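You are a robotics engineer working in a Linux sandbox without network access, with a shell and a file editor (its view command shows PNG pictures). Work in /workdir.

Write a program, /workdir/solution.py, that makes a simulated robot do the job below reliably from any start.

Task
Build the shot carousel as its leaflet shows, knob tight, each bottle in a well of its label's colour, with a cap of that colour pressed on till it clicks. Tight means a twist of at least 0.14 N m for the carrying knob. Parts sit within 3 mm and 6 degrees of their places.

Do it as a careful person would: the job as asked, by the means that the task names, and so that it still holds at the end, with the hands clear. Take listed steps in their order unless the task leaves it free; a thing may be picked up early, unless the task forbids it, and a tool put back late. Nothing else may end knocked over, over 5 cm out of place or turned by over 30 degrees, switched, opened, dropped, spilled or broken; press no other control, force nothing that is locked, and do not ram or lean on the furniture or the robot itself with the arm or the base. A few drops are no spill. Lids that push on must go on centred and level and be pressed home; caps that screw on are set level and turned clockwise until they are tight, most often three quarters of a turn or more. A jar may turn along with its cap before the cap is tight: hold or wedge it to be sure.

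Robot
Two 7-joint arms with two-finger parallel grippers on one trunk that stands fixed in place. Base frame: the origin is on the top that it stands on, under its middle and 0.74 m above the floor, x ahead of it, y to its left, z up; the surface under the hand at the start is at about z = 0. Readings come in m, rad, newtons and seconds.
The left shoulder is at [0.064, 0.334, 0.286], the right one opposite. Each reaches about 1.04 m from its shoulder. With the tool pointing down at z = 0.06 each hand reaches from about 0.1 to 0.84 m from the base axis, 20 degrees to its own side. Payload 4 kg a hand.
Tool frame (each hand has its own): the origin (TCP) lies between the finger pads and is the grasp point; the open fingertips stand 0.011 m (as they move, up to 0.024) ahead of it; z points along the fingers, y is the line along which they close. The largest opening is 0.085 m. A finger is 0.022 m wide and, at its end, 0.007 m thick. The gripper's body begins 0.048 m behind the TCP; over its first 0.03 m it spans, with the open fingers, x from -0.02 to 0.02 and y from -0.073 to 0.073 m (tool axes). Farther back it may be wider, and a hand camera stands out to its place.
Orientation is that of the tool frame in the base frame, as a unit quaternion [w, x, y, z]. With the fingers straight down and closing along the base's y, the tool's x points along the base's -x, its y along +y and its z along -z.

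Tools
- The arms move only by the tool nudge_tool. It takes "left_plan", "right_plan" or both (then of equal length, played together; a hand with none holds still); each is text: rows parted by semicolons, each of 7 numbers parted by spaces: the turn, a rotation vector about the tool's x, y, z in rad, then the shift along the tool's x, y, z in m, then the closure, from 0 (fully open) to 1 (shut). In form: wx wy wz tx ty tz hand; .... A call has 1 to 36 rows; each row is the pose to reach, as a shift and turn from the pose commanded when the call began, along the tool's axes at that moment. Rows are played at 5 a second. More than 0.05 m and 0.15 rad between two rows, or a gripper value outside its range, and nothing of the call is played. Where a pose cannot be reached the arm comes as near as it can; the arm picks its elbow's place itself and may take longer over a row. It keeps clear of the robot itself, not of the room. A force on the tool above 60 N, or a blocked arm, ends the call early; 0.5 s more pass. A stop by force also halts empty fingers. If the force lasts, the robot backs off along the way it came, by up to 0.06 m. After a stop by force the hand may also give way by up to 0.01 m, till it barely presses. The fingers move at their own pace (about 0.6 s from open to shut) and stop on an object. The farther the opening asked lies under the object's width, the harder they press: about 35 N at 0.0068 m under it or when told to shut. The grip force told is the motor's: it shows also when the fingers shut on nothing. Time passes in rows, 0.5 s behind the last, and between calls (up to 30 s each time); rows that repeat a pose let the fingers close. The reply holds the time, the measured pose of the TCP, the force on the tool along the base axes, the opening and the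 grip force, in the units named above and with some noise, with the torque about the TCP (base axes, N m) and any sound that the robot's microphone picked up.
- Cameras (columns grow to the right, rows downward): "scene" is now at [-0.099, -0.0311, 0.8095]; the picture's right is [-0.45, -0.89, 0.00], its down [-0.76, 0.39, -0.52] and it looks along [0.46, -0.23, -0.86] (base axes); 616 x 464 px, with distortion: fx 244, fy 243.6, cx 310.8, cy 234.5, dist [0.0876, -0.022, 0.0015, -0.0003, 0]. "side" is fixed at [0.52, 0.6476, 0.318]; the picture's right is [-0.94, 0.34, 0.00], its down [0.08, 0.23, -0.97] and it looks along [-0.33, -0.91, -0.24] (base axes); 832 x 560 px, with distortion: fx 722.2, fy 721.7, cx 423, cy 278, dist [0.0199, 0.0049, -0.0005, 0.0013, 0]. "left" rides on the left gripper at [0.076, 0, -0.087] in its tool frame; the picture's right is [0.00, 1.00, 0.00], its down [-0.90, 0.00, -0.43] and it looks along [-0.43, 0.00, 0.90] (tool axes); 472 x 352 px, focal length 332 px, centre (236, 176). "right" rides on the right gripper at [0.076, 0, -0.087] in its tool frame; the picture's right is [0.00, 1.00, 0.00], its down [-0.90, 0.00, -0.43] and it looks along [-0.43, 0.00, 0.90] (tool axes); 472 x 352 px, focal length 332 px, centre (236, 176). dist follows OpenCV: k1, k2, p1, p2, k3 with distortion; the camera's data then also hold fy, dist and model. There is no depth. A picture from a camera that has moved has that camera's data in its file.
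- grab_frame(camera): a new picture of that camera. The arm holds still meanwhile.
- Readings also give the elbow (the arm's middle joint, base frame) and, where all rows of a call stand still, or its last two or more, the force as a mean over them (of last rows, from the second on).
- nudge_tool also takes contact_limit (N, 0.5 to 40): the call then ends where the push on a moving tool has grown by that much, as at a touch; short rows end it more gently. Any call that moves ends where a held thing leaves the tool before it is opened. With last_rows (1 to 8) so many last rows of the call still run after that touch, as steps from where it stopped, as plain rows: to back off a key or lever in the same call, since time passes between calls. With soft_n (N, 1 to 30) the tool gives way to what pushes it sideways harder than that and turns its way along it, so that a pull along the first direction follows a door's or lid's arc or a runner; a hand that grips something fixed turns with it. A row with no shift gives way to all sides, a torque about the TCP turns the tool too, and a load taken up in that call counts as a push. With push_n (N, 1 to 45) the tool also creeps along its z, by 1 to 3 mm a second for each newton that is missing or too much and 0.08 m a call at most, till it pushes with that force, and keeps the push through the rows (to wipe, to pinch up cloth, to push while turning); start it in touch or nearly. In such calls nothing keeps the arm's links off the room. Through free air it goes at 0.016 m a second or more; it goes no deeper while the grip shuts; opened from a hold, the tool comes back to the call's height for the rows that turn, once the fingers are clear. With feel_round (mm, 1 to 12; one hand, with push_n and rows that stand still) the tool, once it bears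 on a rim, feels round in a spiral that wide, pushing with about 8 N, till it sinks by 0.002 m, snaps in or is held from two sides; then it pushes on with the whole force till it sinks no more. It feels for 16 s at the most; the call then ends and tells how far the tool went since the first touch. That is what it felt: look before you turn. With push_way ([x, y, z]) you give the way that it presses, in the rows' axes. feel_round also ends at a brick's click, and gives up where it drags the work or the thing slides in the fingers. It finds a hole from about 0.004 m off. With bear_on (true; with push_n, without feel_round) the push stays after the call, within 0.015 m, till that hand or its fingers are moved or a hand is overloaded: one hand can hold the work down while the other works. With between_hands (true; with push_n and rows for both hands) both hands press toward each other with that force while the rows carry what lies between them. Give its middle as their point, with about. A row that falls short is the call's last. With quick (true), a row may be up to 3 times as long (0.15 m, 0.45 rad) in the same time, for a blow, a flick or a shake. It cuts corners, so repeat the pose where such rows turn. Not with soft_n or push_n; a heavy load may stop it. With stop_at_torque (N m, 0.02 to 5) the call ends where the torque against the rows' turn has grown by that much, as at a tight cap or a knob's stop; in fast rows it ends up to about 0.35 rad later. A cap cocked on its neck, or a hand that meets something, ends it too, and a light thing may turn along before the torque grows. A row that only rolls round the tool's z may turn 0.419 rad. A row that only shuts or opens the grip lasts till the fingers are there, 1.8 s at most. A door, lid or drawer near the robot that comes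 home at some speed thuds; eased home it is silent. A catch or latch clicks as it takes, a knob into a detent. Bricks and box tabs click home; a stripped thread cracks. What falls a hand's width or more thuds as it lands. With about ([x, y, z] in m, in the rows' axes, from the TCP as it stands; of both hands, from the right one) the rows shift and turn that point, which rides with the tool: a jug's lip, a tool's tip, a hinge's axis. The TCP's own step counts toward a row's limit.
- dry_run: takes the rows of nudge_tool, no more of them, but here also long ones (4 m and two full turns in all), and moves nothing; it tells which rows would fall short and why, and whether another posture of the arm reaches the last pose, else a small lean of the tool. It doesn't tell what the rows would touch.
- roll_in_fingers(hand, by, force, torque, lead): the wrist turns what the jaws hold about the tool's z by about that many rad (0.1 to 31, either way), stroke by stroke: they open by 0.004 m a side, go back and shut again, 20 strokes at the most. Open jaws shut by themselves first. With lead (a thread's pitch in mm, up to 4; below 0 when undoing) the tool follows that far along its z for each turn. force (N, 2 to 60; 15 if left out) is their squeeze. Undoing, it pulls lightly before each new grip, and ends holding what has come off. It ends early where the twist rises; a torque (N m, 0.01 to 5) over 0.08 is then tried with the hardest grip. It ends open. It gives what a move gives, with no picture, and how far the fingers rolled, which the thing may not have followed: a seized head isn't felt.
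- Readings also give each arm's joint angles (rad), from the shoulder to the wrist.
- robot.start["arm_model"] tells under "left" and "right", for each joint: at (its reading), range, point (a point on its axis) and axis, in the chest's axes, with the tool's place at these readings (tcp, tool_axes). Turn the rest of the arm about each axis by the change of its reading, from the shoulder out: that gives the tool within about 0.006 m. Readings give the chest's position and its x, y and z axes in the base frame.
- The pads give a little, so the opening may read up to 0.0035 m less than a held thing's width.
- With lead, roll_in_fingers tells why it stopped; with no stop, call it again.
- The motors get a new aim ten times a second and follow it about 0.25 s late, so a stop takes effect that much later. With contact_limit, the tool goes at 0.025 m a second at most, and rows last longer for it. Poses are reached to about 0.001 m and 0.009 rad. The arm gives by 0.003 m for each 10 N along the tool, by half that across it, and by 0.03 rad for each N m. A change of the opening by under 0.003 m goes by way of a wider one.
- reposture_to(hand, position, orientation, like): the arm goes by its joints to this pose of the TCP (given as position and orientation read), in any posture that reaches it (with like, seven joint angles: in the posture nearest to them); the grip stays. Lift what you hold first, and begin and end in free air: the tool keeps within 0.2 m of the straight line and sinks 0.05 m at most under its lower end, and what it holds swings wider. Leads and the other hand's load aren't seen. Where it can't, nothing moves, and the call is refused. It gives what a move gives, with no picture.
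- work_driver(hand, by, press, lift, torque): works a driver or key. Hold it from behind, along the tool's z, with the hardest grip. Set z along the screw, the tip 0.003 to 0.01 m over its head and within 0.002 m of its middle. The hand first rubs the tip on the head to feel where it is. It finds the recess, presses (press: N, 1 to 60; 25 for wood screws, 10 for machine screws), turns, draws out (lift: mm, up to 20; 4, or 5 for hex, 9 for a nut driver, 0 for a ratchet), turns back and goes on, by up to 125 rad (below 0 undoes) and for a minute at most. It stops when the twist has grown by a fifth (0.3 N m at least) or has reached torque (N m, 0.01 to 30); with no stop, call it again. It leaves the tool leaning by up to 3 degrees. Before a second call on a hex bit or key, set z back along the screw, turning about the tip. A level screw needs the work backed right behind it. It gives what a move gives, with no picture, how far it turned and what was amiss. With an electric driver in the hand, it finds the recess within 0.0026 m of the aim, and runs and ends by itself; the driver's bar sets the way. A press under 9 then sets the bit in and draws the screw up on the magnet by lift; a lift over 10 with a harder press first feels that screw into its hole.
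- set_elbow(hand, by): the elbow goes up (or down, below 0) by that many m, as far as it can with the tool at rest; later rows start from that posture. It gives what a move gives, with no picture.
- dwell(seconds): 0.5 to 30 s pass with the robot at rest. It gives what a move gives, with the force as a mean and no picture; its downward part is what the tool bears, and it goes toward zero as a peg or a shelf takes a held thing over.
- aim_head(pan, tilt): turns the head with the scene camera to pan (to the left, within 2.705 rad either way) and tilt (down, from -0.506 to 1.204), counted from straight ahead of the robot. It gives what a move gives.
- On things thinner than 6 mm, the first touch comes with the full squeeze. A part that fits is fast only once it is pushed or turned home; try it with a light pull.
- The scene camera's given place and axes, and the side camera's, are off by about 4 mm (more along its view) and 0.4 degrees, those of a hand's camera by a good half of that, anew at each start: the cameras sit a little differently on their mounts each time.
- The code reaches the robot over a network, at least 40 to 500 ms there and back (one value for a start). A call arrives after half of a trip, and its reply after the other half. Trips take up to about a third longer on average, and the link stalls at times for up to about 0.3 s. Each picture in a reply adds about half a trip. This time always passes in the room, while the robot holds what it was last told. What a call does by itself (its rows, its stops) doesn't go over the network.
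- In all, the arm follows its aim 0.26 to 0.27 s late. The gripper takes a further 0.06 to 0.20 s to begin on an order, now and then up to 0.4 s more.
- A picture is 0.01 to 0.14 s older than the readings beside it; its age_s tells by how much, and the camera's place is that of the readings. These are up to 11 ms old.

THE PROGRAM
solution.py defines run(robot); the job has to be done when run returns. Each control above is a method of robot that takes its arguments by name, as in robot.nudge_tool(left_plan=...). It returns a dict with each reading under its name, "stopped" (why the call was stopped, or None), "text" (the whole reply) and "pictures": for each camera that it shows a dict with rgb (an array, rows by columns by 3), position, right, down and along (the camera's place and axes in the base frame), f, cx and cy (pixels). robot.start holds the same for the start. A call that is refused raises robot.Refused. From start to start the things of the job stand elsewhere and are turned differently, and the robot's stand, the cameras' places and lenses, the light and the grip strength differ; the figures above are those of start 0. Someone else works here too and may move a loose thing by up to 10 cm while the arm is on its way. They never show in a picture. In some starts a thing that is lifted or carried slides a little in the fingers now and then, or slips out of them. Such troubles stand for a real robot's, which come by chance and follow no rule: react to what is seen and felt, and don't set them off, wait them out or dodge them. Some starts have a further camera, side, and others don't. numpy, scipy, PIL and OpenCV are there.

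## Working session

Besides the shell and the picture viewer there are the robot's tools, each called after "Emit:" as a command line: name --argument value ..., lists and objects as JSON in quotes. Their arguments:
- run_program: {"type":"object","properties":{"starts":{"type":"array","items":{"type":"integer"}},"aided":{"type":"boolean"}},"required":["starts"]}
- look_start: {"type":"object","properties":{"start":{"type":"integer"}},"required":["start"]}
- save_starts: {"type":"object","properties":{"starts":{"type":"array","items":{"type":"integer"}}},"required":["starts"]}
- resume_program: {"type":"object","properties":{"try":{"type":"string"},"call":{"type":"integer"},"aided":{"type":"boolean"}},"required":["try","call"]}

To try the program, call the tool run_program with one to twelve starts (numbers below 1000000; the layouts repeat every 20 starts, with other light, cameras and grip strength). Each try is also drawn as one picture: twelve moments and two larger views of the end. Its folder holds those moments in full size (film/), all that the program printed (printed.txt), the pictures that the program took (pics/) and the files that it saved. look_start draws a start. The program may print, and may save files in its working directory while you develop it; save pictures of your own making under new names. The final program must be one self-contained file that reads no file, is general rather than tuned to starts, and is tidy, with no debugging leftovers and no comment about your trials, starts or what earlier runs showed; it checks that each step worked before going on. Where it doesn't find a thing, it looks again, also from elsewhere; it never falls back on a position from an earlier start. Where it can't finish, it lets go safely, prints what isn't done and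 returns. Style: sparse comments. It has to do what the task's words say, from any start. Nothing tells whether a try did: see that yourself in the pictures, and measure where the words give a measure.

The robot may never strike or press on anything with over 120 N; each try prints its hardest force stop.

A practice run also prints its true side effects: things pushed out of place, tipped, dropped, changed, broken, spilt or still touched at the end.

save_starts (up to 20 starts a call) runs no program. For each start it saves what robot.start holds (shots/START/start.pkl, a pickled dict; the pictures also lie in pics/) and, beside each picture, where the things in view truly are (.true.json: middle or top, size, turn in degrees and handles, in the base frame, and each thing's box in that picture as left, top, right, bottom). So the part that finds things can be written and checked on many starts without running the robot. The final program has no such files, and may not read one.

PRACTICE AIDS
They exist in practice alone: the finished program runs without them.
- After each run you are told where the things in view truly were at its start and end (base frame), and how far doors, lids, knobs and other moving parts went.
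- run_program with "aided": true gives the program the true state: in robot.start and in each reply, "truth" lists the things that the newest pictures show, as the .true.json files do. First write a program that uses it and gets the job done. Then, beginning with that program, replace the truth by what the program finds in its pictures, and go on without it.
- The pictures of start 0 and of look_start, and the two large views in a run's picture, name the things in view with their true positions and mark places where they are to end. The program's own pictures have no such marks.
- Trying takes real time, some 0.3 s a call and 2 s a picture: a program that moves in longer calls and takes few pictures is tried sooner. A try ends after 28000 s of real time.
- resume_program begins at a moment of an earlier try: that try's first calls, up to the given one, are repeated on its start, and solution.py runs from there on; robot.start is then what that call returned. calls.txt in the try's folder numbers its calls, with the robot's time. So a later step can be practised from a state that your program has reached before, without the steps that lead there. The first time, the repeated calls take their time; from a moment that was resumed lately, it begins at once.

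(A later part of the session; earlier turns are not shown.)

```bash
cd /workdir && cat src/a_*.py src/b_*.py src/c_*.py
```

```text
"""Builds the shot carousel: ring, turntable, sleeve, knob, bottles, then caps."""
from collections import namedtuple
from dataclasses import dataclass, field
from itertools import chain, product

import cv2
import numpy as np
from scipy import ndimage
from scipy.optimize import least_squares
from scipy.spatial.transform import Rotation

HANDS = ("left", "right")
UP = np.array([0.0, 0.0, 1.0])
TAU = 2 * np.pi
MM = 0.001
YAWS = np.arange(24) * TAU / 24

OPEN = 0.0853
PAD_HALF = 0.011
PICK_SLACK, RELEASE_SLACK, SQUEEZE = 0.016, 0.01, 0.008
OVER_SPINDLE = 0.1055  # lowest TCP with the palm clear of the spindle's tip
# Convex pieces of a finger, as sections: distance behind the tip, half width, inner and outer face.
FINGER_SHAPE = np.array([[(0, 11, 0, 8), (38, 11, 0, 8)], [(6, 8, 7, 13), (45, 8, 2, 15)], [(38, 15, 3, 22), (70, 20, 8, 45)]]) * MM
CAMERA_AT = np.array([0.076, 0.0, -0.087])
CAMERA_AIM = np.array([-0.34, 0.0, 0.94])
UPPER_ARM, FOREARM, WRIST_TO_TCP = 0.4208, 0.3143, 0.3095


class Trouble(Exception):
    """A step did not work; the message says why."""


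def norm(v):
    return np.linalg.norm(v, axis=-1)


def unit(v):
    return v / np.maximum(norm(v), 1e-12)[..., None]


def wrap(angle):
    return (angle + np.pi) % TAU - np.pi


def turn(rotvec):
    return Rotation.from_rotvec(rotvec).as_matrix()


def turn_z(angle):
    return turn(np.multiply.outer(angle, UP))


def turn_y(angle):
    return turn(np.multiply.outer(angle, [0.0, 1.0, 0.0]))


def heading(angle):
    return np.stack([np.cos(angle), np.sin(angle), np.zeros_like(angle)], axis=-1)


def tool_axes(yaw, pitch):
    """Fingers down, camera facing yaw; pitch swings the fingers the way that the camera faces."""
    return turn_z(yaw) @ turn_y(np.pi - np.asarray(pitch))


def at_height(point, z):
    return np.array([point[0], point[1], z])


def tip_reach(width):
    """How far the fingertips stand ahead of the TCP at this opening."""
    return np.interp(width, [0, 0.017, 0.034, 0.051, 0.068, OPEN], [0.024, 0.0244, 0.0232, 0.021, 0.0168, 0.0108])


class Pose(namedtuple("Pose", "p yaw pitch")):
    @property
    def axes(self):
        return tool_axes(self.yaw, self.pitch)

    def shifted(self, by):
        return Pose(self.p + by, self.yaw, self.pitch)


# ---------------------------------------------------------------- the kit

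WOOD = np.array([5.2, 0.02, 0.45], np.float32)
# Least and greatest lightness, hue and saturation, counted from the table's.
COLOURS = {
    "black": ((-9, -0.1, -9), (-0.25, 0.13, -0.18)),
    "brown": ((-9, 0.08, -0.4), (-0.03, 0.4, 0.1)),
    "white": ((-0.6, -0.14, -9), (9, 0.15, -0.14)),
    "pale": ((-0.25, -0.2, -0.36), (9, 0.09, 0.06)),
    "dark": ((-9, -0.15, -0.3), (-0.2, 0.25, 9)),
    "yellow": ((-0.5, -0.4, -0.15), (9, -0.05, 9)),
    "green": ((-9, -9, -0.2), (9, -0.18, 9)),
    "orange": ((-9, -0.16, 0.05), (0.15, 9, 9)),
    "light orange": ((-0.7, -0.28, -0.28), (9, 0.3, 9)),
}


class Kind:
    """A turned shape. Its profile, further circles and painted bands are (radius, height) in mm.

    Rim is the profile's clearest corner; grip is the width in the fingers and how low their tips go.
    """

    def __init__(self, name, count, profile, paint, grip, marks=(), rim=-1, least_support=0.42):
        self.name, self.count, self.least_support = name, count, least_support
        self.profile = np.array(profile) * MM
        self.circles = np.array([*profile, *marks]) * MM
        self.paint = {colour: np.array(bands) * MM for colour, bands in paint.items()}
        self.rim = self.profile[rim]
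        self.grip_width, self.grip_height = np.array(grip) * MM
        self.radius, self.height = self.profile.max(axis=0)

    def radius_at(self, z):
        return np.interp(z, self.profile[:, 1], self.profile[:, 0], left=-1, right=-1)


def bottle_kind(name, count, label, juice):
    return Kind(name, count, [(17.1, 0), (17.9, 52.5), (11.2, 66.6), (11.2, 83.8)],
                {"white": [(7, 84)], juice: [(14.6, 60)], label: [(17.6, 23), (17.9, 49)]}, (23, 67), [(17.8, 20.6)])


def cap_kind(colour, count, top):
    return Kind(colour + " cap", count, [(15.3, 0), (15.3, 17.7)],
                {colour: [(15.4, 9)], top: [(4, 18), (11, 18)]}, (31, 5), least_support=0.5)


FOOT = Kind("foot", 1, [(75, 0), (75, 15), (71.3, 20), (6, 20), (6, 135), (4.3, 135), (3.2, 150)],
            {"brown": [(45, 20.5), (62, 20.5)]}, (12, 110), rim=1, least_support=0.36)
RING = Kind("bearing ring", 1, [(27.9, 0), (27.9, 12)], {"black": [(18, 12.5)]}, (55.3, 3), [(7.4, 12)])
TURNTABLE = Kind("turntable", 1, [(105.8, 0), (105.8, 6), (17, 6), (17, 54)],
                 {"white": [(102, 6.5)]}, (34, 31), [(6.4, 54)], rim=1, least_support=0.3)
SLEEVE = Kind("sleeve", 1, [(13.9, 0), (13.9, 49)], {"pale": [(10.2, 49.5)], "dark": [(3.5, 49.5)]}, (28, 24), [(6.6, 49)])
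KNOB = Kind("knob", 1, [(14.5, 0), (12.5, 17), (17.5, 24), (17.5, 36.5), (14, 42)],
            {"brown": [(4, 42.5), (11, 42.5)]}, (35.5, 18), least_support=0.35)
BOTTLE = {"green": bottle_kind("ginger bottle", 4, "green", "yellow"),
          "orange": bottle_kind("turmeric bottle", 3, "orange", "light orange")}
CAP = {"green": cap_kind("green", 4, "green"), "orange": cap_kind("orange", 3, "light orange")}
KINDS = [FOOT, TURNTABLE, *BOTTLE.values(), SLEEVE, KNOB, RING, *CAP.values()]

STACK = {RING: 0.02, TURNTABLE: 0.032, SLEEVE: 0.086, KNOB: 0.1365}
KNOB_THREAD, KNOB_LEAD = 0.0078, 1.25
CAP_SEAT = 0.069
WELL_COLOURS = ["green", "orange", "green", "orange", "green", "orange", "green"]
WELL_ANGLES = np.arange(7) * TAU / 7
WELL_CIRCLE, WELL_INNER, WELL_OUTER, WELL_FLOOR, WELL_TOP = np.array([62.9, 20, 23.9, 6, 23.6]) * MM


@dataclass(eq=False)
class Part:
    """p is the middle of its underside; the last of its axes runs from there to its top."""
    kind: Kind
    p: np.ndarray
    axes: np.ndarray = field(default_factory=lambda: np.eye(3))

    def point(self, height):
        return self.p + height * self.axes[:, 2]

    @property
    def middle(self):
        return self.point(self.kind.height / 2)

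    def wells(self, height):
        return self.point(height) + WELL_CIRCLE * heading(WELL_ANGLES) @ self.axes.T

    def spun(self, angle):
        return Part(self.kind, self.p, self.axes @ turn_z(angle))

    def moved(self, shift, swing):
        return Part(self.kind, swing @ self.p + shift, swing @ self.axes)

    def contains(self, points):
        local = (points - self.p) @ self.axes
        return np.hypot(local[..., 0], local[..., 1]) < self.kind.radius_at(local[..., 2]) - 0.1 * MM

    def circle(self, radius, centre):
        angles = np.linspace(0, TAU, int(np.clip(TAU * radius / 0.0025, 16, 110)), endpoint=False)
        return centre + radius * heading(angles) @ self.axes.T, heading(angles + TAU / 4) @ self.axes.T

    def outline(self, eye):
        """Runs of points and tangents along the edges that an eye may see."""
        runs = [self.circle(r, self.point(z)) for r, z in self.kind.circles]
        x, y, above = (eye - self.p) @ self.axes
        for (r0, z0), (r1, z1) in zip(self.kind.profile, self.kind.profile[1:]):
            cosine = (r0 + (r1 - r0) * (above - z0) / max(z1 - z0, 1e-6)) / max(np.hypot(x, y), 1e-6)
            if z1 - z0 > 8 * MM and abs(cosine) < 0.9:
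                for out in heading(np.arctan2(y, x) + np.arccos(cosine) * np.array([-1, 1])) @ self.axes.T:
                    runs.append(line(self.point(z0) + r0 * out, self.point(z1) + r1 * out))
        if self.kind is TURNTABLE:
            runs += [self.circle(r, well) for well in self.wells(WELL_TOP) for r in (WELL_INNER, WELL_OUTER)]
        return runs

    def band(self, radius, height, eye):
        points, tangents = self.circle(radius, self.point(height))
        facing = (np.cross(tangents, self.axes[:, 2]) * unit(eye - points)).sum(axis=1)
        on_wall = abs(self.kind.radius_at(height - 4 * MM) - radius) < MM
        return points[facing > 0.25] if on_wall else points

    def patches(self, eye):
        for colour, bands in self.kind.paint.items():
            yield np.vstack([self.band(r, z, eye) for r, z in bands]), colour
        if self.kind is TURNTABLE:
            for well, colour in zip(self.wells(WELL_TOP), WELL_COLOURS):
                yield self.circle((WELL_INNER + WELL_OUTER) / 2, well)[0], colour.replace("orange", "light orange")

    def cylinders(self):
        """Upright cylinders (x, y, r, bottom, top) that cover it."""
        pieces = [(max(r0, r1), z0, z1) for (r0, z0), (r1, z1) in zip(self.kind.profile, self.kind.profile[1:]) if z1 > z0]
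        if self.kind is TURNTABLE:
            pieces.append((WELL_CIRCLE + WELL_OUTER, WELL_FLOOR, WELL_TOP))
        return [(*self.p[:2], r, self.p[2] + z0, self.p[2] + z1) for r, z0, z1 in pieces]

    def spheres(self):
        radii = np.arange(self.kind.radius, 0, -0.02)
        points = [self.circle(r, self.point(z))[0][::5] for r, z in [*self.kind.profile, *((r, 0) for r in radii)]]
        return np.pad(np.vstack(points), ((0, 0), (0, 1)), constant_values=0.002)


def line(a, b):
    points = np.linspace(a, b, int(norm(np.subtract(b, a)) / 0.0025) + 2)[1:-1]
    return points, np.broadcast_to(unit(np.subtract(b, a)), points.shape)


# ---------------------------------------------------------------- seeing

def sample(image, pixels):
    grid = pixels.astype(np.float32).reshape(len(pixels), -1, 2)
    return cv2.remap(image, grid, None, cv2.INTER_LINEAR).reshape(pixels.shape[:-1] + image.shape[2:])


def level_grid(xs, ys, z):
    return np.stack(np.broadcast_arrays(xs[:, None], ys[None, :], z), axis=-1)


def edge_field(image):
    """Cosine and sine of twice the edge normal's angle, fading where the contrast is faint."""
    gx, gy = (cv2.Scharr(image, cv2.CV_32F, *order, scale=1 / 32) for order in ((1, 0), (0, 1)))
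    xx, yy, xy = (np.einsum("ijk,ijk->ij", a, b) for a, b in ((gx, gx), (gy, gy), (gx, gy)))
    strongest = cv2.dilate(xx + yy, np.ones((3, 3)))
    return np.dstack([xx - yy, 2 * xy]) / (0.5 * (xx + yy + strongest) + 12)[..., None]


def doubled(normals):
    x, y = np.moveaxis(normals, -1, 0)
    return np.stack([x * x - y * y, 2 * x * y], axis=-1)


class View:
    """A picture with its camera."""

    def __init__(self, picture):
        rgb = np.asarray(picture["rgb"], np.float32)
        self.log = np.log(rgb + 8)
        mix = np.array([[0.3, 0.55, 0.15], [1.2, -1.2, 0], [0.45, 0.45, -0.9]], np.float32)
        self.tones = cv2.GaussianBlur(rgb @ mix.T, (0, 0), 0.7)
        self.edges = edge_field(self.tones)
        self.eye = np.array(picture["position"], float)
        self.axes = np.array([picture["right"], picture["down"], picture["along"]], float)
        self.focal = np.array([picture["f"], picture.get("fy", picture["f"])])
        self.centre = np.array([picture["cx"], picture["cy"]]) - 0.5
        self.dist = np.array(picture.get("dist", np.zeros(5)), float)

    def project(self, points):
        q = (points - self.eye) @ self.axes.T
        flat = np.clip(q[..., :2] / np.maximum(q[..., 2:], 1e-4), -1.5, 1.5)
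        if self.dist.any():
            x, y = np.moveaxis(flat, -1, 0)
            k1, k2, p1, p2, k3 = self.dist
            r = x * x + y * y
            gain = 1 + r * (k1 + r * (k2 + r * k3))
            flat = np.stack([x * gain + 2 * p1 * x * y + p2 * (r + 2 * x * x),
                             y * gain + p1 * (r + 2 * y * y) + 2 * p2 * x * y], axis=-1)
        return flat * self.focal + self.centre


class HandView(View):
    """A picture from a gripper. Its tint is lightness, hue and saturation, counted from the table's."""

    def __init__(self, picture, hand, tool, width, mount):
        super().__init__(picture)
        self.hand, self.tool, self.width = hand, tool, width
        self.given = self.eye, self.axes
        self.remount(mount)
        self.fingers = np.zeros(self.log.shape[:2], np.float32)
        for side in (-1, 1):
            for sections in FINGER_SHAPE:
                corners = [(x, side * (width / 2 + out), tip_reach(width) - back)
                           for back, half, *outs in sections for x in (-half, half) for out in outs]
                pixels = self.project(tool[0] + np.array(corners) @ tool[1].T)
                cv2.fillConvexPoly(self.fingers, cv2.convexHull(pixels.round().astype(np.int32)), 1)
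        self.fingers = cv2.dilate(self.fingers, np.ones((5, 5)))
        tint = self.log @ np.array([[0.3, 0.55, 0.15], [1, -1.5, 0.5], [0, 1, -1]], np.float32).T
        woody = (abs(tint - WOOD) < [0.7, 0.11, 0.16]).all(axis=-1) & (self.fingers == 0)
        self.tint = tint - (np.median(tint[woody], axis=0) if woody.mean() > 0.05 else WOOD)

    def remount(self, mount):
        """Mount is the camera's shift and turn from its given place, in its own axes."""
        eye, axes = self.given
        self.eye, self.axes = eye + mount[:3] @ axes, turn(mount[3:]) @ axes

    def shows(self, points, parts):
        """Which points are in the picture, with neither a finger nor one of the parts before them."""
        pixels = self.project(points)
        seen = ((pixels > 3) & (pixels < np.array(self.fingers.shape[::-1]) - 4)).all(axis=-1)
        seen &= (sample(self.fingers, pixels) < 0.5) | (abs((points - self.tool[0]) @ self.tool[1][:, 1]) < self.width / 2)
        rays = unit(self.eye - points)
        for part in parts:
            size = np.hypot(part.kind.radius, part.kind.height / 2)
            nearest = np.einsum("ij,ij->i", part.middle - points, rays)
            near = np.flatnonzero(seen & (norm(points + nearest[:, None] * rays - part.middle) < size))
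            steps = np.maximum(nearest[near, None] - size, 0) + np.arange(0.001, 2 * size, 0.003)
            seen[near] = ~part.contains(points[near, None] + steps[..., None] * rays[near, None]).any(axis=1)
        return seen


def slide(direction, reach):
    return np.r_[np.multiply(direction, reach), 0, 0, 0]


def spin(axis, pivot, reach):
    return reach * np.r_[np.cross(pivot, axis), axis]


def level_slides(reach):
    return [slide([1, 0, 0], reach), slide([0, 1, 0], reach)]


class Contour:
    """Model edges laid over a picture. Freedoms are slides and spins, scaled to how far they may go."""

    def __init__(self, view, runs, parts, freedoms):
        points, tangents = (np.vstack(v) for v in zip(*runs))
        seen = view.shows(points, parts)
        self.view, self.freedoms, self.count = view, np.array(freedoms), seen.sum()
        self.run = np.repeat(range(len(runs)), [len(run[0]) for run in runs])[seen]
        points, tangents = points[seen], tangents[seen]
        self.pixels = view.project(points)
        self.normals = unit(view.project(points + 1e-4 * tangents) - self.pixels)[:, ::-1] * [1, -1]
        self.flow = np.array([view.project(points + 0.01 * (f[:3] + np.cross(f[3:], points))) - self.pixels for f in freedoms]) * 100

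    def motion(self, amounts):
        twist = amounts @ self.freedoms
        return turn(twist[3:] / 2) @ twist[:3], turn(twist[3:])

    def search(self):
        sizes = np.sqrt((self.flow ** 2).sum(axis=2).mean(axis=1))
        ticks = [np.arange(-n, n + 1) / max(n, 1) for n in np.minimum(sizes / 1.2, 14 if len(sizes) < 3 else 7).round()]
        grid = np.stack(np.meshgrid(*ticks), axis=-1).reshape(-1, len(ticks))
        some = slice(None, None, 1 + self.count // 250)
        field_ = sample(self.view.edges, self.pixels[some] + np.tensordot(grid, self.flow[:, some], 1))
        scores = np.einsum("gij,ij->g", field_, doubled(self.normals[some])) / field_.shape[1]
        return self.motion(grid[np.argmax(scores - 0.02 * norm(grid))])

    def matches(self, window):
        """Offset to the picture's edge along each normal, and how much that edge counts."""
        offsets = np.arange(-window - 1, window + 1.01, 0.5)
        tones = sample(self.view.tones, self.pixels[:, None] + offsets[:, None] * self.normals[:, None])
        slope = norm(tones[:, 2:] - tones[:, :-2])
        peaks = (slope[:, 1:-1] >= slope[:, :-2]) & (slope[:, 1:-1] > slope[:, 2:])
        best = np.argmax(peaks * slope[:, 1:-1] * np.exp(-(offsets[2:-2] / window) ** 2), axis=1)
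        before, at, after = (slope[np.arange(self.count), best + i] for i in range(3))
        found = offsets[best + 2] + np.clip(0.25 * (after - before) / np.maximum(2 * at - before - after, 1e-6), -0.25, 0.25)
        agreement = (sample(self.view.edges, self.pixels + found[:, None] * self.normals) * doubled(self.normals)).sum(axis=1)
        return found, np.maximum(agreement, 0) * peaks.any(axis=1)

    def step(self, window):
        found, weight = self.matches(window)
        slopes = (self.flow * self.normals).sum(axis=2).T
        amounts = np.zeros(len(self.freedoms))
        for scale in (window, 1.0, 0.6):
            weighted = slopes.T * weight / (1 + ((found - slopes @ amounts) / scale) ** 2)
            amounts = np.linalg.solve(weighted @ slopes + 4 * np.eye(len(amounts)), weighted @ found)
        return self.motion(amounts)

    def support(self):
        found, weight = self.matches(2)
        return np.mean(weight * np.exp(-(found / 1.3) ** 2))


def fit(view, parts, freedoms, others=()):
    """Moves the parts as one onto their edges. Returns them and how well the picture bears them out."""
    for window in (None, 3, 2, 0):
        contour = Contour(view, [run for part in parts for run in part.outline(view.eye)], [*parts, *others], freedoms)
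        if contour.count < 20:
            return parts, 0.0
        if window == 0:
            return parts, contour.support()
        motion = contour.step(window) if window else contour.search()
        parts = [part.moved(*motion) for part in parts]


def has_colour(view, points, colour):
    low, high = COLOURS[colour]
    tint = np.median(sample(view.tint, view.project(points)), axis=0)
    return (tint > low).all() and (tint < high).all()


def wrong_colours(view, part, others):
    """How many of the part's visible patches have another colour than they should."""
    patches = [(points[view.shows(points, [part, *others])], colour) for points, colour in part.patches(view.eye) if len(points)]
    return sum(not has_colour(view, points, colour) for points, colour in patches if len(points) > 8)


def in_sight(view, part, others):
    radius, height = part.kind.rim
    return view.shows(part.circle(0.85 * radius, part.point(height))[0], others).mean()


def recognise(view, part, others, reach):
    """The part where the picture shows it, if it does so within reach."""
    seeds, freedoms = [part], level_slides(reach)
    if part.kind is TURNTABLE:
        seeds, freedoms = [part.spun(angle) for angle in (0, -0.3, 0.3)], freedoms + [spin(UP, part.p, 0.15)]
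    (part,), support = max((fit(view, [seed], freedoms, others) for seed in seeds), key=lambda result: result[1])
    if part.kind is TURNTABLE:
        part = min((part.spun(angle) for angle in WELL_ANGLES), key=lambda spun: wrong_colours(view, spun, others))
    if support < part.kind.least_support or wrong_colours(view, part, others):
        return None
    return part


def find_rims(view, radius, z):
    """Middles of level circles of this radius at this height, the clearest first."""
    above = view.eye[2] - z
    corners = np.array([[x, y, 1] for x in (-0.72, 0.72) for y in (-0.54, 0.54)]) @ view.axes
    spots = view.eye[:2] + corners[:, :2] * above / np.maximum(-corners[:, 2:], 0.5)
    step = max(1.1 * above / view.focal[0], 0.6 * MM)
    xs, ys = (np.arange(low, high, step) for low, high in zip(spots.min(axis=0), spots.max(axis=0)))
    edges = edge_field(sample(view.tones, view.project(level_grid(xs, ys, z))))
    ticks = np.arange(-int(radius / step) - 2, int(radius / step) + 3)
    offsets = np.dstack(np.meshgrid(ticks, ticks))
    ring = np.exp(-((norm(offsets) - radius / step) / 0.7) ** 2)
    score = sum(cv2.filter2D(edges[..., i], -1, ring * doubled(unit(offsets))[..., i]) for i in (0, 1)) / ring.sum()
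    i, j = np.nonzero((score > 0.22) & (score == cv2.dilate(score, np.ones((7, 7)))))
    return np.c_[xs[i], ys[j]][np.argsort(-score[i, j])[:40]]


def find_mounts(views, parts):
    """Finds how the hands' cameras really sit, and where the parts are, so that all views agree."""
    seen = []
    for view in views:
        found = {}
        for i, part in enumerate(parts):
            others = parts[:i] + parts[i + 1:]
            if in_sight(view, part, others) > 0.75 and (match := recognise(view, part, others, 0.008)):
                found[i] = view.project(match.middle)
        seen.append((list(found), np.reshape(list(found.values()), (-1, 2))))

    def unpack(x):
        shifts = np.c_[x[12:].reshape(-1, 2), np.zeros(len(parts))] * MM
        return dict(zip(HANDS, x[:12].reshape(2, 6) * MM)), shifts

    def errors(x):
        mounts, shifts = unpack(x)
        middles = [part.middle for part in parts] + shifts
        rows = [x[:12] / np.tile([3, 3, 4, 4, 4, 4], 2), x[12:] / 50]
        for view, (indices, pixels) in zip(views, seen):
            view.remount(mounts[view.hand])
            rows.append((view.project(middles[indices]) - pixels).ravel() / 0.5)
        return np.concatenate(rows)

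    return unpack(least_squares(errors, np.zeros(12 + 2 * len(parts)), loss="soft_l1", max_nfev=40).x)


def find_room(views):
    """Finds where the wooden top ends at the two walls and at the leaflet."""
    step = 0.004
    xs, ys = np.arange(-0.04, 1.1, step), np.arange(-1.4, 0.8, step)
    wood = np.zeros((len(xs), len(ys)), bool)
    for view in views:
        log = sample(view.log, view.project(level_grid(xs, ys, 0.0)))
        warmth = log[..., 1] - log[..., 2]
        near = (log[..., 0] > 2) & (xs[:, None] < 0.45) & (abs(ys) < 0.3)
        wood |= ndimage.binary_opening(warmth > 0.78 * np.median(warmth[near]), iterations=2)
    labels, count = ndimage.label(wood)
    wood = np.isin(labels, 1 + np.flatnonzero(ndimage.sum(wood, labels, range(1, count + 1)) * step ** 2 > 0.006))
    right = np.argmax(wood.sum(axis=0) * step > 0.06)
    back = len(xs) - 1 - np.argmax(wood.sum(axis=1)[::-1] * step > 0.08)
    ends = (np.roll(wood, 2, 0) & ~np.roll(wood, -2, 0))[:, right:right + int(0.85 / step)].sum(axis=1)
    front = np.argmax(ndimage.uniform_filter1d(ends * (abs(xs[back] - 0.21 - xs) < 0.06) * 1.0, 3))
    covered = ndimage.binary_opening(wood[front + 2:back].mean(axis=0) < 0.25, iterations=20)
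    covered &= ~wood[front + 2:front + 5].any(axis=0) & (ys > ys[right] + 0.12)
    if ends[front] * step < 0.1 or not covered.any() or ys[right] > -0.38:
        return None
    return Room(ys[right], xs[back], xs[front], ys[np.argmax(covered)])
```

```bash
cd /workdir && cat src/d_*.py src/e_*.py src/f_*.py src/g_*.py
```

```text
# ---------------------------------------------------------------- reach and clearance

def hand_spheres(width):
    """Spheres (x, y, z, r) in the tool frame that cover fingers, gripper, camera and wrist."""
    tip, half = tip_reach(width), width / 2
    s = []
    for side in (-1, 1):
        for back in np.arange(0.004, 0.04, 0.007):
            s += [(x, side * (half + 0.004), tip - back, 0.004) for x in (-0.0075, 0, 0.0075)]
        s += [(0, side * (half + 0.008), tip - back, 0.006) for back in (0.017, 0.025, 0.033)]
        for x in (-0.007, 0.007):
            s += [(x, side * (half + out), tip - back, 0.009)
                  for out, back in ((0.009, 0.045), (0.017, 0.049), (0.023, 0.055), (0.025, 0.066))]
    span = 0.053 + 0.1 * width
    s += [(x, y, z, 0.012) for x in (-0.009, 0.009) for y in np.linspace(-span, span, 9) for z in (-0.06, -0.082)]
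    s += [(-0.046, y, z, 0.016) for y in (-0.02, 0, 0.02) for z in (-0.102, -0.127)]
    s += [(0.082, y, -0.1, 0.022) for y in (-0.01, 0.01)] + [(0.052, 0, -0.117, 0.012)]
    s += [(0.055, y, -0.165, 0.022) for y in (-0.027, 0, 0.027)]
    s += [(0, 0, z, 0.042) for z in (-0.112, -0.14, -0.17, -0.2, -0.235)]
    s += [(0, 0, -0.275, 0.05), (0, 0, -WRIST_TO_TCP, 0.055)]
    return np.array(s)


def sphere_chain(a, b, count, radius):
    return np.c_[np.linspace(a, b, count), np.full(count, radius)]


def cylinder_distance(points, cylinders):
    """Distance to the nearest of the upright cylinders (x, y, r, bottom, top)."""
    c = np.asarray(cylinders, float).reshape(-1, 5)
    out = np.hypot(points[..., 0, None] - c[:, 0], points[..., 1, None] - c[:, 1]) - c[:, 2]
    over = np.maximum(points[..., 2, None] - c[:, 4], c[:, 3] - points[..., 2, None])
    gap = np.hypot(np.maximum(out, 0), np.maximum(over, 0)) + np.minimum(np.maximum(out, over), 0)
    return gap.min(axis=-1, initial=1.0)


@dataclass
class Room:
    """The corner that the table stands in, the leaflet, and the line left of which other things stand."""
    right: float
    back: float
    leaflet_front: float
    leaflet_right: float
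    left: float = 2.0

    def distance(self, points):
        x, y, z = np.moveaxis(points, -1, 0)
        leaflet = np.maximum.reduce([(self.leaflet_front - x) * 0.82 + z * 0.57, self.leaflet_right - y, z - 0.3])
        others = np.maximum(self.left - y, z - 0.16)
        return np.minimum.reduce([y - self.right - 0.008, self.back - x - 0.012, leaflet - 0.005, others])


class Chain:
    """An arm's joints, to foresee where the robot will put its elbow."""

    def __init__(self, model, chest):
        self.zero = np.array(model["at"])
        self.points = np.vstack([model["point"], model["tcp"]]) + chest
        self.hinges = unit(np.array(model["axis"]))
        self.tool = np.array(model["tool_axes"]).T

    def place(self, joints):
        frame, points, hinges = np.eye(3), [self.points[0]], []
        for hinge, swing, link in zip(self.hinges, turn(self.hinges * (joints - self.zero)[:, None]), np.diff(self.points, axis=0)):
            hinges.append(frame @ hinge)
            frame = frame @ swing
            points.append(points[-1] + frame @ link)
        return np.array(points), np.array(hinges), frame @ self.tool

    def elbows(self, joints, poses):
        joints, found = np.array(joints), []
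        for pose in poses:
            for _ in range(3):
                points, hinges, axes = self.place(joints)
                error = np.r_[pose.p - points[-1], Rotation.from_matrix(pose.axes @ axes.T).as_rotvec()]
                jacobian = np.hstack([np.cross(hinges, points[-1] - points[:-1]), hinges]).T
                joints = joints + jacobian.T @ np.linalg.solve(jacobian @ jacobian.T + 1e-4 * np.eye(6), error)
            found.append(points[3])
        return np.array(found)


class Space:
    """Tells which tool poses an arm reaches with its elbow up, and how much room they leave."""

    def __init__(self, start):
        chest = np.array(start["chest position"])
        self.chain = {hand: Chain(start["arm_model"][hand], chest) for hand in HANDS}
        self.shoulder = {hand: at_height(chain.points[0], chain.points[1, 2]) for hand, chain in self.chain.items()}
        self.stands = [(0.01, 0, 0.05, 0, 0.09)] + [(x, 0, 0.036, 0.08, 0.125) for x in (0.03, 0, -0.04, -0.08)]
        self.stands += [(0.06, y, 0.019, 0.08, 0.125) for y in (-0.014, 0.014)]
        for x, y, _ in self.shoulder.values():
            self.stands += [(x, y, 0.048, 0, 0.22), (x, y, 0.068, 0.22, 0.35)]
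        self.pole = np.vstack([sphere_chain((-0.02, 0, 0.12), (-0.15, 0, 0.78), 22, 0.025), [-0.11, -0.02, 0.83, 0.08]])
        self.room = None

    def has_view(self, eye, point):
        return cylinder_distance(np.linspace(point, eye, 25)[1:], self.stands).min() > 0.012

    def posture(self, hand, p, axes):
        """Joint angles, elbows, wrists and a mask of what is reachable, for arrays of poses."""
        shoulder = self.shoulder[hand]
        wrist = p - WRIST_TO_TCP * axes[:, :, 2]
        d = wrist - shoulder
        azimuth = np.arctan2(d[:, 1], d[:, 0])
        bend = np.arccos(np.clip((norm(d) ** 2 - UPPER_ARM ** 2 - FOREARM ** 2) / (2 * UPPER_ARM * FOREARM), -1, 1))
        lean = np.arctan2(norm(d[:, :2]), d[:, 2]) - np.arctan2(FOREARM * np.sin(bend), UPPER_ARM + FOREARM * np.cos(bend))
        elbow = shoulder + UPPER_ARM * (turn_z(azimuth) @ turn_y(lean))[:, :, 2]
        local = np.swapaxes(turn_z(azimuth) @ turn_y(lean + bend), 1, 2) @ axes
        swivel = np.arctan2(local[:, 1, 2], local[:, 0, 2])
        nod = np.arccos(np.clip(local[:, 2, 2], -1, 1))
        roll = np.arctan2(-local[:, 2, 1], local[:, 2, 0])
        sign = 1 if hand == "left" else -1
        joints = np.c_[-sign * azimuth, lean, 0 * lean, bend, sign * swivel, nod, sign * roll]
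        ok = ((bend > 0.4) & (bend < 2.46) & (nod > 0.25) & (nod < 1.98) & (abs(roll) < 2.8)
              & (abs(swivel) < 1.75) & (abs(azimuth) < 2.2) & (norm(d[:, :2]) > 0.17))
        return joints, elbow, wrist, ok

    def clearance(self, hand, poses, spheres, things, other_arm, joints=None):
        """Least gap round the arm at each pose, or -1 where it is out of reach; with joints, the poses are a path."""
        p = np.array([q.p for q in poses])
        axes = tool_axes([q.yaw for q in poses], [q.pitch for q in poses])
        _, elbow, wrist, ok = self.posture(hand, p, axes)
        if joints is not None:
            elbow = self.chain[hand].elbows(joints, poses)
        result = np.full(len(p), -1.0)
        balls = np.vstack([self.pole, other_arm])
        for i in np.flatnonzero(ok):
            arm = np.vstack([np.c_[p[i] + spheres[:, :3] @ axes[i].T, spheres[:, 3]],
                             sphere_chain(wrist[i], elbow[i], 6, 0.055), [*elbow[i], 0.07]])
            at, radius = arm[:, :3], arm[:, 3]
            near = balls[norm(balls[:, None, :3] - at[::6]).min(axis=1) < 0.25]
            to_balls = (norm(at[:, None] - near[:, :3]) - near[:, 3]).min(axis=1, initial=1.0)
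            to_table = np.where(radius > 0.0115, at[:, 2] - 0.003, 1.0)
            gaps = [self.room.distance(at), cylinder_distance(at, self.stands) - 0.006, to_balls - 0.015,
                    cylinder_distance(at, things) - 0.002, to_table]
            result[i] = (np.minimum.reduce(gaps) - radius).min()
        return result

    def sweep(self, hand, a, b):
        """Poses from a to b that keep the wrist off the shoulder and the roll within its range."""
        shoulder = self.shoulder[hand]
        ends = np.array([q.p - WRIST_TO_TCP * q.axes[:, 2] - shoulder for q in (a, b)])[:, :2]
        azimuths = np.arctan2(ends[:, 1], ends[:, 0])
        rolls = (np.array([a.yaw, b.yaw]) - azimuths) % TAU
        count = int(max(norm(b.p - a.p) / 0.025, abs(np.diff(rolls + azimuths)[0]) / 0.2, abs(b.pitch - a.pitch) / 0.08)) + 2
        line = np.linspace(*ends, count)
        line = unit(line) * np.maximum(norm(line), min(0.29, *norm(ends)))[:, None]
        yaws = np.arctan2(line[:, 1], line[:, 0]) + np.linspace(*rolls, count)
        pitches = np.linspace(a.pitch, b.pitch, count)
        xy = shoulder[:2] + line + WRIST_TO_TCP * tool_axes(yaws, pitches)[:, :2, 2]
        return [Pose(*q) for q in zip(np.c_[xy, np.linspace(a.p[2], b.p[2], count)], yaws, pitches)]


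# ---------------------------------------------------------------- motion

def eased(length):
    """Fractions of a way that is so many full-speed rows long, with a soft start and end."""
    count = 1
    while True:
        i = np.arange(count)
        speed = np.minimum.reduce([np.ones(count), 0.35 * (i + 1), 0.2 + 0.35 * i[::-1]])
        if speed.sum() >= length:
            return np.cumsum(speed) / speed.sum()
        count += 1


def timed(poses, step):
    """Rows (position, axes) along the poses."""
    p = np.array([q.p for q in poses])
    angles = np.c_[np.unwrap([q.yaw for q in poses]), [q.pitch for q in poses]]
    along = np.r_[0, np.cumsum(np.maximum(norm(np.diff(p, axis=0)) / step, norm(np.diff(angles, axis=0)) / 0.135) + 1e-9)]
    rows = np.array([np.interp(eased(along[-1]) * along[-1], along, v) for v in np.c_[p, angles].T]).T
    return [(row[:3], tool_axes(*row[3:])) for row in rows]


class Arms:
    """Sends poses in the base frame to the robot and keeps its newest readings."""

    def __init__(self, robot):
        self.robot = robot
        self.reading = robot.start
        self.aim = {hand: self.frame(hand) for hand in HANDS}
        self.closure = {hand: 0.0 for hand in HANDS}
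        self.heard = ""

    def frame(self, hand):
        w, x, y, z = self.reading[hand + "_orientation"]
        return np.array(self.reading[hand + "_position"]), Rotation.from_quat([x, y, z, w]).as_matrix()

    def pose(self, hand):
        p, axes = self.aim[hand]
        return Pose(p, np.arctan2(-axes[0, 1], axes[1, 1]), np.arctan2(-axes[2, 0], -axes[2, 2]))

    def width(self, hand):
        return self.reading[hand + "_width"]

    def joints(self, hand):
        return np.array(self.reading[hand + "_joint angles"])

    def force(self, hand):
        return np.array(self.reading[hand + "_force"])

    def call(self, control, **arguments):
        self.reading = getattr(self.robot, control)(**arguments)
        self.heard += " " + str(self.reading.get("heard") or "")
        return self.reading["stopped"]

    def plan(self, hand, rows):
        p, axes = self.aim[hand]
        lines, last = [], np.zeros(3)
        for q, r in rows:
            short = Rotation.from_matrix(axes.T @ r).as_rotvec()
            last = min((short + n * TAU * unit(short) for n in (0, -1, 1)), key=lambda v: norm(v - last))
            lines.append(" ".join(f"{v:.5f}" for v in [*last, *(q - p) @ axes, self.closure[hand]]))
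        return {hand + "_plan": "; ".join(lines)}

    def play(self, hand, rows, **options):
        """Plays the rows; returns why they ended early, or None."""
        for first in range(0, len(rows), 36):
            chunk = rows[first:first + 36]
            stopped = self.call("nudge_tool", **self.plan(hand, chunk), **options)
            p, axes = self.frame(hand)
            strayed = norm(p - chunk[-1][0]) > 0.005 or np.linalg.norm(axes - chunk[-1][1]) > 0.03
            self.aim[hand] = (p, axes) if stopped or strayed or "push_n" in options else chunk[-1]
            if stopped:
                return stopped
        return None

    def follow(self, hand, legs, step=0.045, **options):
        return self.play(hand, [row for leg in legs for row in timed(leg, step)], **options)

    def move(self, hand, pose, step=0.035, **options):
        return self.follow(hand, [[self.pose(hand), pose]], step, **options)

    def settle(self, hand, pose, within=0.6 * MM):
        """Goes to a nearby pose and trims what the joints' friction leaves over."""
        trim = np.zeros(3)
        for attempt in range(5):
            error = self.frame(hand)[0] - pose.p
            aimed = self.pose(hand)
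            if norm(error * [1, 1, 0.5]) < within and abs(wrap(aimed.yaw - pose.yaw)) + abs(aimed.pitch - pose.pitch) < 0.005:
                return
            if attempt or norm(aimed.p - pose.p) < 0.3 * MM:
                trim -= np.clip(0.6 * error, -1.5 * MM, 1.5 * MM)
            self.move(hand, pose.shifted(trim), step=0.02)

    def set_opening(self, hand, width):
        """Takes effect with the next move."""
        self.closure[hand] = float(np.clip(1 - width / OPEN, 0, 1))

    def grip(self, hand, width):
        self.set_opening(hand, width)
        self.play(hand, [self.aim[hand]])

    def press(self, hand, force, **options):
        down = -self.aim[hand][1][2]
        return self.play(hand, [self.aim[hand]] * 6, push_n=force, push_way=down.tolist(), **options)

    def would_reach(self, hand, legs):
        poses = [q for leg in legs for q in leg[1:-1:3] + [leg[-1]]]
        poses = [poses[i] for i in np.unique(np.linspace(0, len(poses) - 1, 36).round().astype(int))]
        return "would fall short" not in self.robot.dry_run(**self.plan(hand, [(q.p, q.axes) for q in poses]))["text"]

    def reposture(self, hand, pose, joints):
        x, y, z, w = Rotation.from_matrix(pose.axes).as_quat().tolist()
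        try:
            self.call("reposture_to", hand=hand, position=pose.p.tolist(), orientation=[w, x, y, z], like=joints.tolist())
        except self.robot.Refused:
            return False
        self.aim[hand] = self.frame(hand)
        return True


class Mover:
    """Takes the hands from place to place, one at work and the other parked high."""

    def __init__(self, robot):
        self.robot = robot
        self.arms = Arms(robot)
        self.space = Space(robot.start)
        self.parking = {}
        for hand, azimuth in zip(HANDS, (0.7, 0.1)):
            out = 0.315 * np.array([np.cos(azimuth), np.sin(azimuth), 0])
            self.parking[hand] = Pose(at_height(self.space.shoulder[hand] + out, 0.44), azimuth + np.pi, 0.0)

    def other_arm(self, hand, parked=True):
        other = HANDS[hand == "left"]
        pose = self.parking[other] if parked else self.arms.pose(other)
        _, elbow, wrist, _ = self.space.posture(other, pose.p[None], pose.axes[None])
        return np.vstack([sphere_chain(self.space.shoulder[other] + 0.08 * UP, elbow[0], 6, 0.065),
                          sphere_chain(elbow[0], wrist[0], 5, 0.06), sphere_chain(wrist[0], pose.p + 0.05 * UP, 5, 0.09)])

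    def straighten(self, hand, slack):
        """Stands the elbow upright again once it has drifted sideways."""
        pose = self.arms.pose(hand)
        joints, elbow, _, ok = self.space.posture(hand, pose.p[None], pose.axes[None])
        now = np.array(self.arms.reading[hand + "_elbow"])
        drift = norm(now - elbow[0])
        twisted = abs(self.arms.joints(hand)[2]) > 1.5
        if ok[0] and (twisted or drift > slack or (drift > 0.02 and self.space.room.distance(now) < 0.09)):
            self.arms.reposture(hand, pose, joints[0])

    def routes(self, hand, here, goal, floor):
        shoulder = self.space.shoulder[hand]
        middle = unit(at_height((here.p + goal.p) / 2 - shoulder, 0))
        detours = [None] + [shoulder + 0.38 * way for way in (middle, unit(at_height([0.33, 0] - shoulder[:2], 0)))]
        for detour in detours:
            for z in max(floor, min(here.p[2], goal.p[2])) + np.array([0, 0.025, 0.05, 0.08, 0.11, 0.15, 0.2, 0.27]):
                a, b = (q.shifted(max(z - q.p[2], 0) * UP) for q in (here, goal))
                stops = [a, b]
                if detour is not None:
                    stops.insert(1, Pose(at_height(detour, z), np.arctan2(*(shoulder - detour)[1::-1]), 0.0))
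                across = [self.space.sweep(hand, *pair) for pair in zip(stops, stops[1:])]
                rise, sink = (self.space.sweep(hand, *pair) for pair in ((here, a), (b, goal)))
                yield [rise] * (a.p[2] > here.p[2] + MM).item() + across + [sink] * (b.p[2] > goal.p[2] + MM).item()

    def find_route(self, hand, goal, things, load, floor):
        here = self.arms.pose(hand)
        setting = np.vstack([hand_spheres(self.arms.width(hand)), load]), things, self.other_arm(hand, parked=False)

        def is_clear(poses, joints=None):
            gaps = self.space.clearance(hand, poses, *setting, joints)
            at_ends = np.minimum(np.maximum.accumulate(gaps), np.maximum.accumulate(gaps[::-1])[::-1])
            return gaps[-1] > -0.02 and (gaps > np.minimum(at_ends, 0) - 3 * MM).all()

        for legs in self.routes(hand, here, goal, floor):
            path = [q for leg in legs for q in leg]
            if is_clear(path) and is_clear(path, self.arms.joints(hand)) and self.arms.would_reach(hand, legs):
                return legs
        return None

    def travel(self, hand, goal, things, load=np.zeros((0, 4)), floor=0.14):
        """Goes by the lowest route that is well clear of the things; level legs keep the TCP above floor."""
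        legs = self.find_route(hand, goal, np.add(things, [0, 0, 0.012, 0, 0.008]), load, floor)
        if legs is None:
            return False
        stopped = self.arms.follow(hand, legs)
        if stopped or norm(self.arms.frame(hand)[0] - goal.p) > 0.008:
            raise Trouble(f"the {hand} hand was stopped on its way: {stopped}")
        return True

    def park(self, hand, things):
        if norm(self.arms.pose(hand).p - self.parking[hand].p) > 0.01:
            if not self.travel(hand, self.parking[hand], things, floor=0.22):
                raise Trouble(f"the {hand} hand finds no way to its parking place")
            self.straighten(hand, 0.03)


# ---------------------------------------------------------------- what stands where

class World:
    """The loose parts, each with the number of pictures in a row that showed it, and the carousel so far."""

    def __init__(self, space):
        self.space = space
        self.loose = {}
        self.built = []
        self.mounts = {hand: np.zeros(6) for hand in HANDS}

    def parts(self, but=None):
        return [part for part in [*self.built, *self.loose] if part is not but]

    def cylinders(self, but=None):
        return np.reshape([c for part in self.parts(but) for c in part.cylinders()], (-1, 5))

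    def mounted(self, kind):
        return [part for part in self.built if part.kind is kind]

    def mount(self, part):
        self.loose.pop(part, None)
        self.built.append(part)

    def places(self, kind):
        """The free places on the carousel for a part of this kind."""
        if kind in STACK:
            return [Part(kind, at_height(self.built[0].p, STACK[kind]))]
        colour = next(colour for colour in BOTTLE if kind in (BOTTLE[colour], CAP[colour]))
        if kind is CAP[colour]:
            points = [bottle.point(CAP_SEAT) for bottle in self.mounted(BOTTLE[colour])]
        else:
            points = self.mounted(TURNTABLE)[0].wells(WELL_FLOOR)[np.array(WELL_COLOURS) == colour]
        return [Part(kind, p) for p in points if all(norm(p - part.p) > 0.02 for part in self.mounted(kind))]

    def found(self, kind):
        """The loose parts of a kind, the best attested first."""
        parts = [part for part, votes in self.loose.items() if part.kind is kind and votes > 0]
        return sorted(parts, key=self.loose.get, reverse=True)[:kind.count - len(self.mounted(kind))]

    def missing(self, kind, held=()):
        return kind.count - len(self.mounted(kind)) - len(self.found(kind)) - sum(part.kind is kind for part in held)

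    def update(self, view, held=()):
        """Takes in a picture. Returns whether it showed the carousel."""
        carousel_seen = bool(self.built) and self.follow_carousel(view, held)
        for part in self.loose:
            others = [*self.parts(but=part), *held]
            sight = in_sight(view, part, others)
            match = sight > 0.6 and recognise(view, part, others, 0.007)
            if match:
                part.p, part.axes = match.p, match.axes
                self.loose[part] = max(self.loose[part], 0) + 1
            elif sight > 0.9 and self.space.has_view(view.eye, part.p):
                self.loose[part] = min(self.loose[part], 1) - 1
        for kind in KINDS:
            if len(self.mounted(kind)) < kind.count:
                self.discover(view, kind, held)
        self.loose = {part: votes for part, votes in self.loose.items()
                      if self.space.room.distance(part.p) > -0.01 and (votes > 0 or (votes > -2 and self.missing(part.kind, held) > 0))}
        return carousel_seen

    def discover(self, view, kind, held):
        for xy in find_rims(view, *kind.rim):
            standing = self.built + [part for part, votes in self.loose.items() if votes > 0]
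            part, others = Part(kind, at_height(xy, 0.0)), [*standing, *held]
            if self.space.room.distance(part.p) < 0 or xy[0] < -0.02:
                continue
            if any(norm(xy - other.p[:2]) < kind.radius + other.kind.radius - 0.004 for other in standing):
                continue
            if in_sight(view, part, others) > 0.6 and (kind is TURNTABLE or not wrong_colours(view, part, others)):
                if part := recognise(view, part, others, 0.003):
                    self.loose[part] = 1

    def follow_carousel(self, view, held):
        base = (self.mounted(TURNTABLE) or self.built)[0]
        radius, height = base.kind.rim
        others = [*self.parts(but=base), *held]
        match = in_sight(view, base, held) > 0.3 and recognise(view, base, others, 0.006)
        if not match:
            for xy in find_rims(view, radius, base.p[2] + height)[:2]:
                seed = Part(base.kind, at_height(xy, base.p[2]), base.axes)
                match = match or (in_sight(view, seed, held) > 0.6 and recognise(view, seed, held, 0.004))
        if match:
            swing = match.axes @ base.axes.T
            for part, moved in [(part, part.moved(match.p - swing @ base.p, swing)) for part in self.built]:
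                part.p, part.axes = moved.p, moved.axes
        return bool(match)
```

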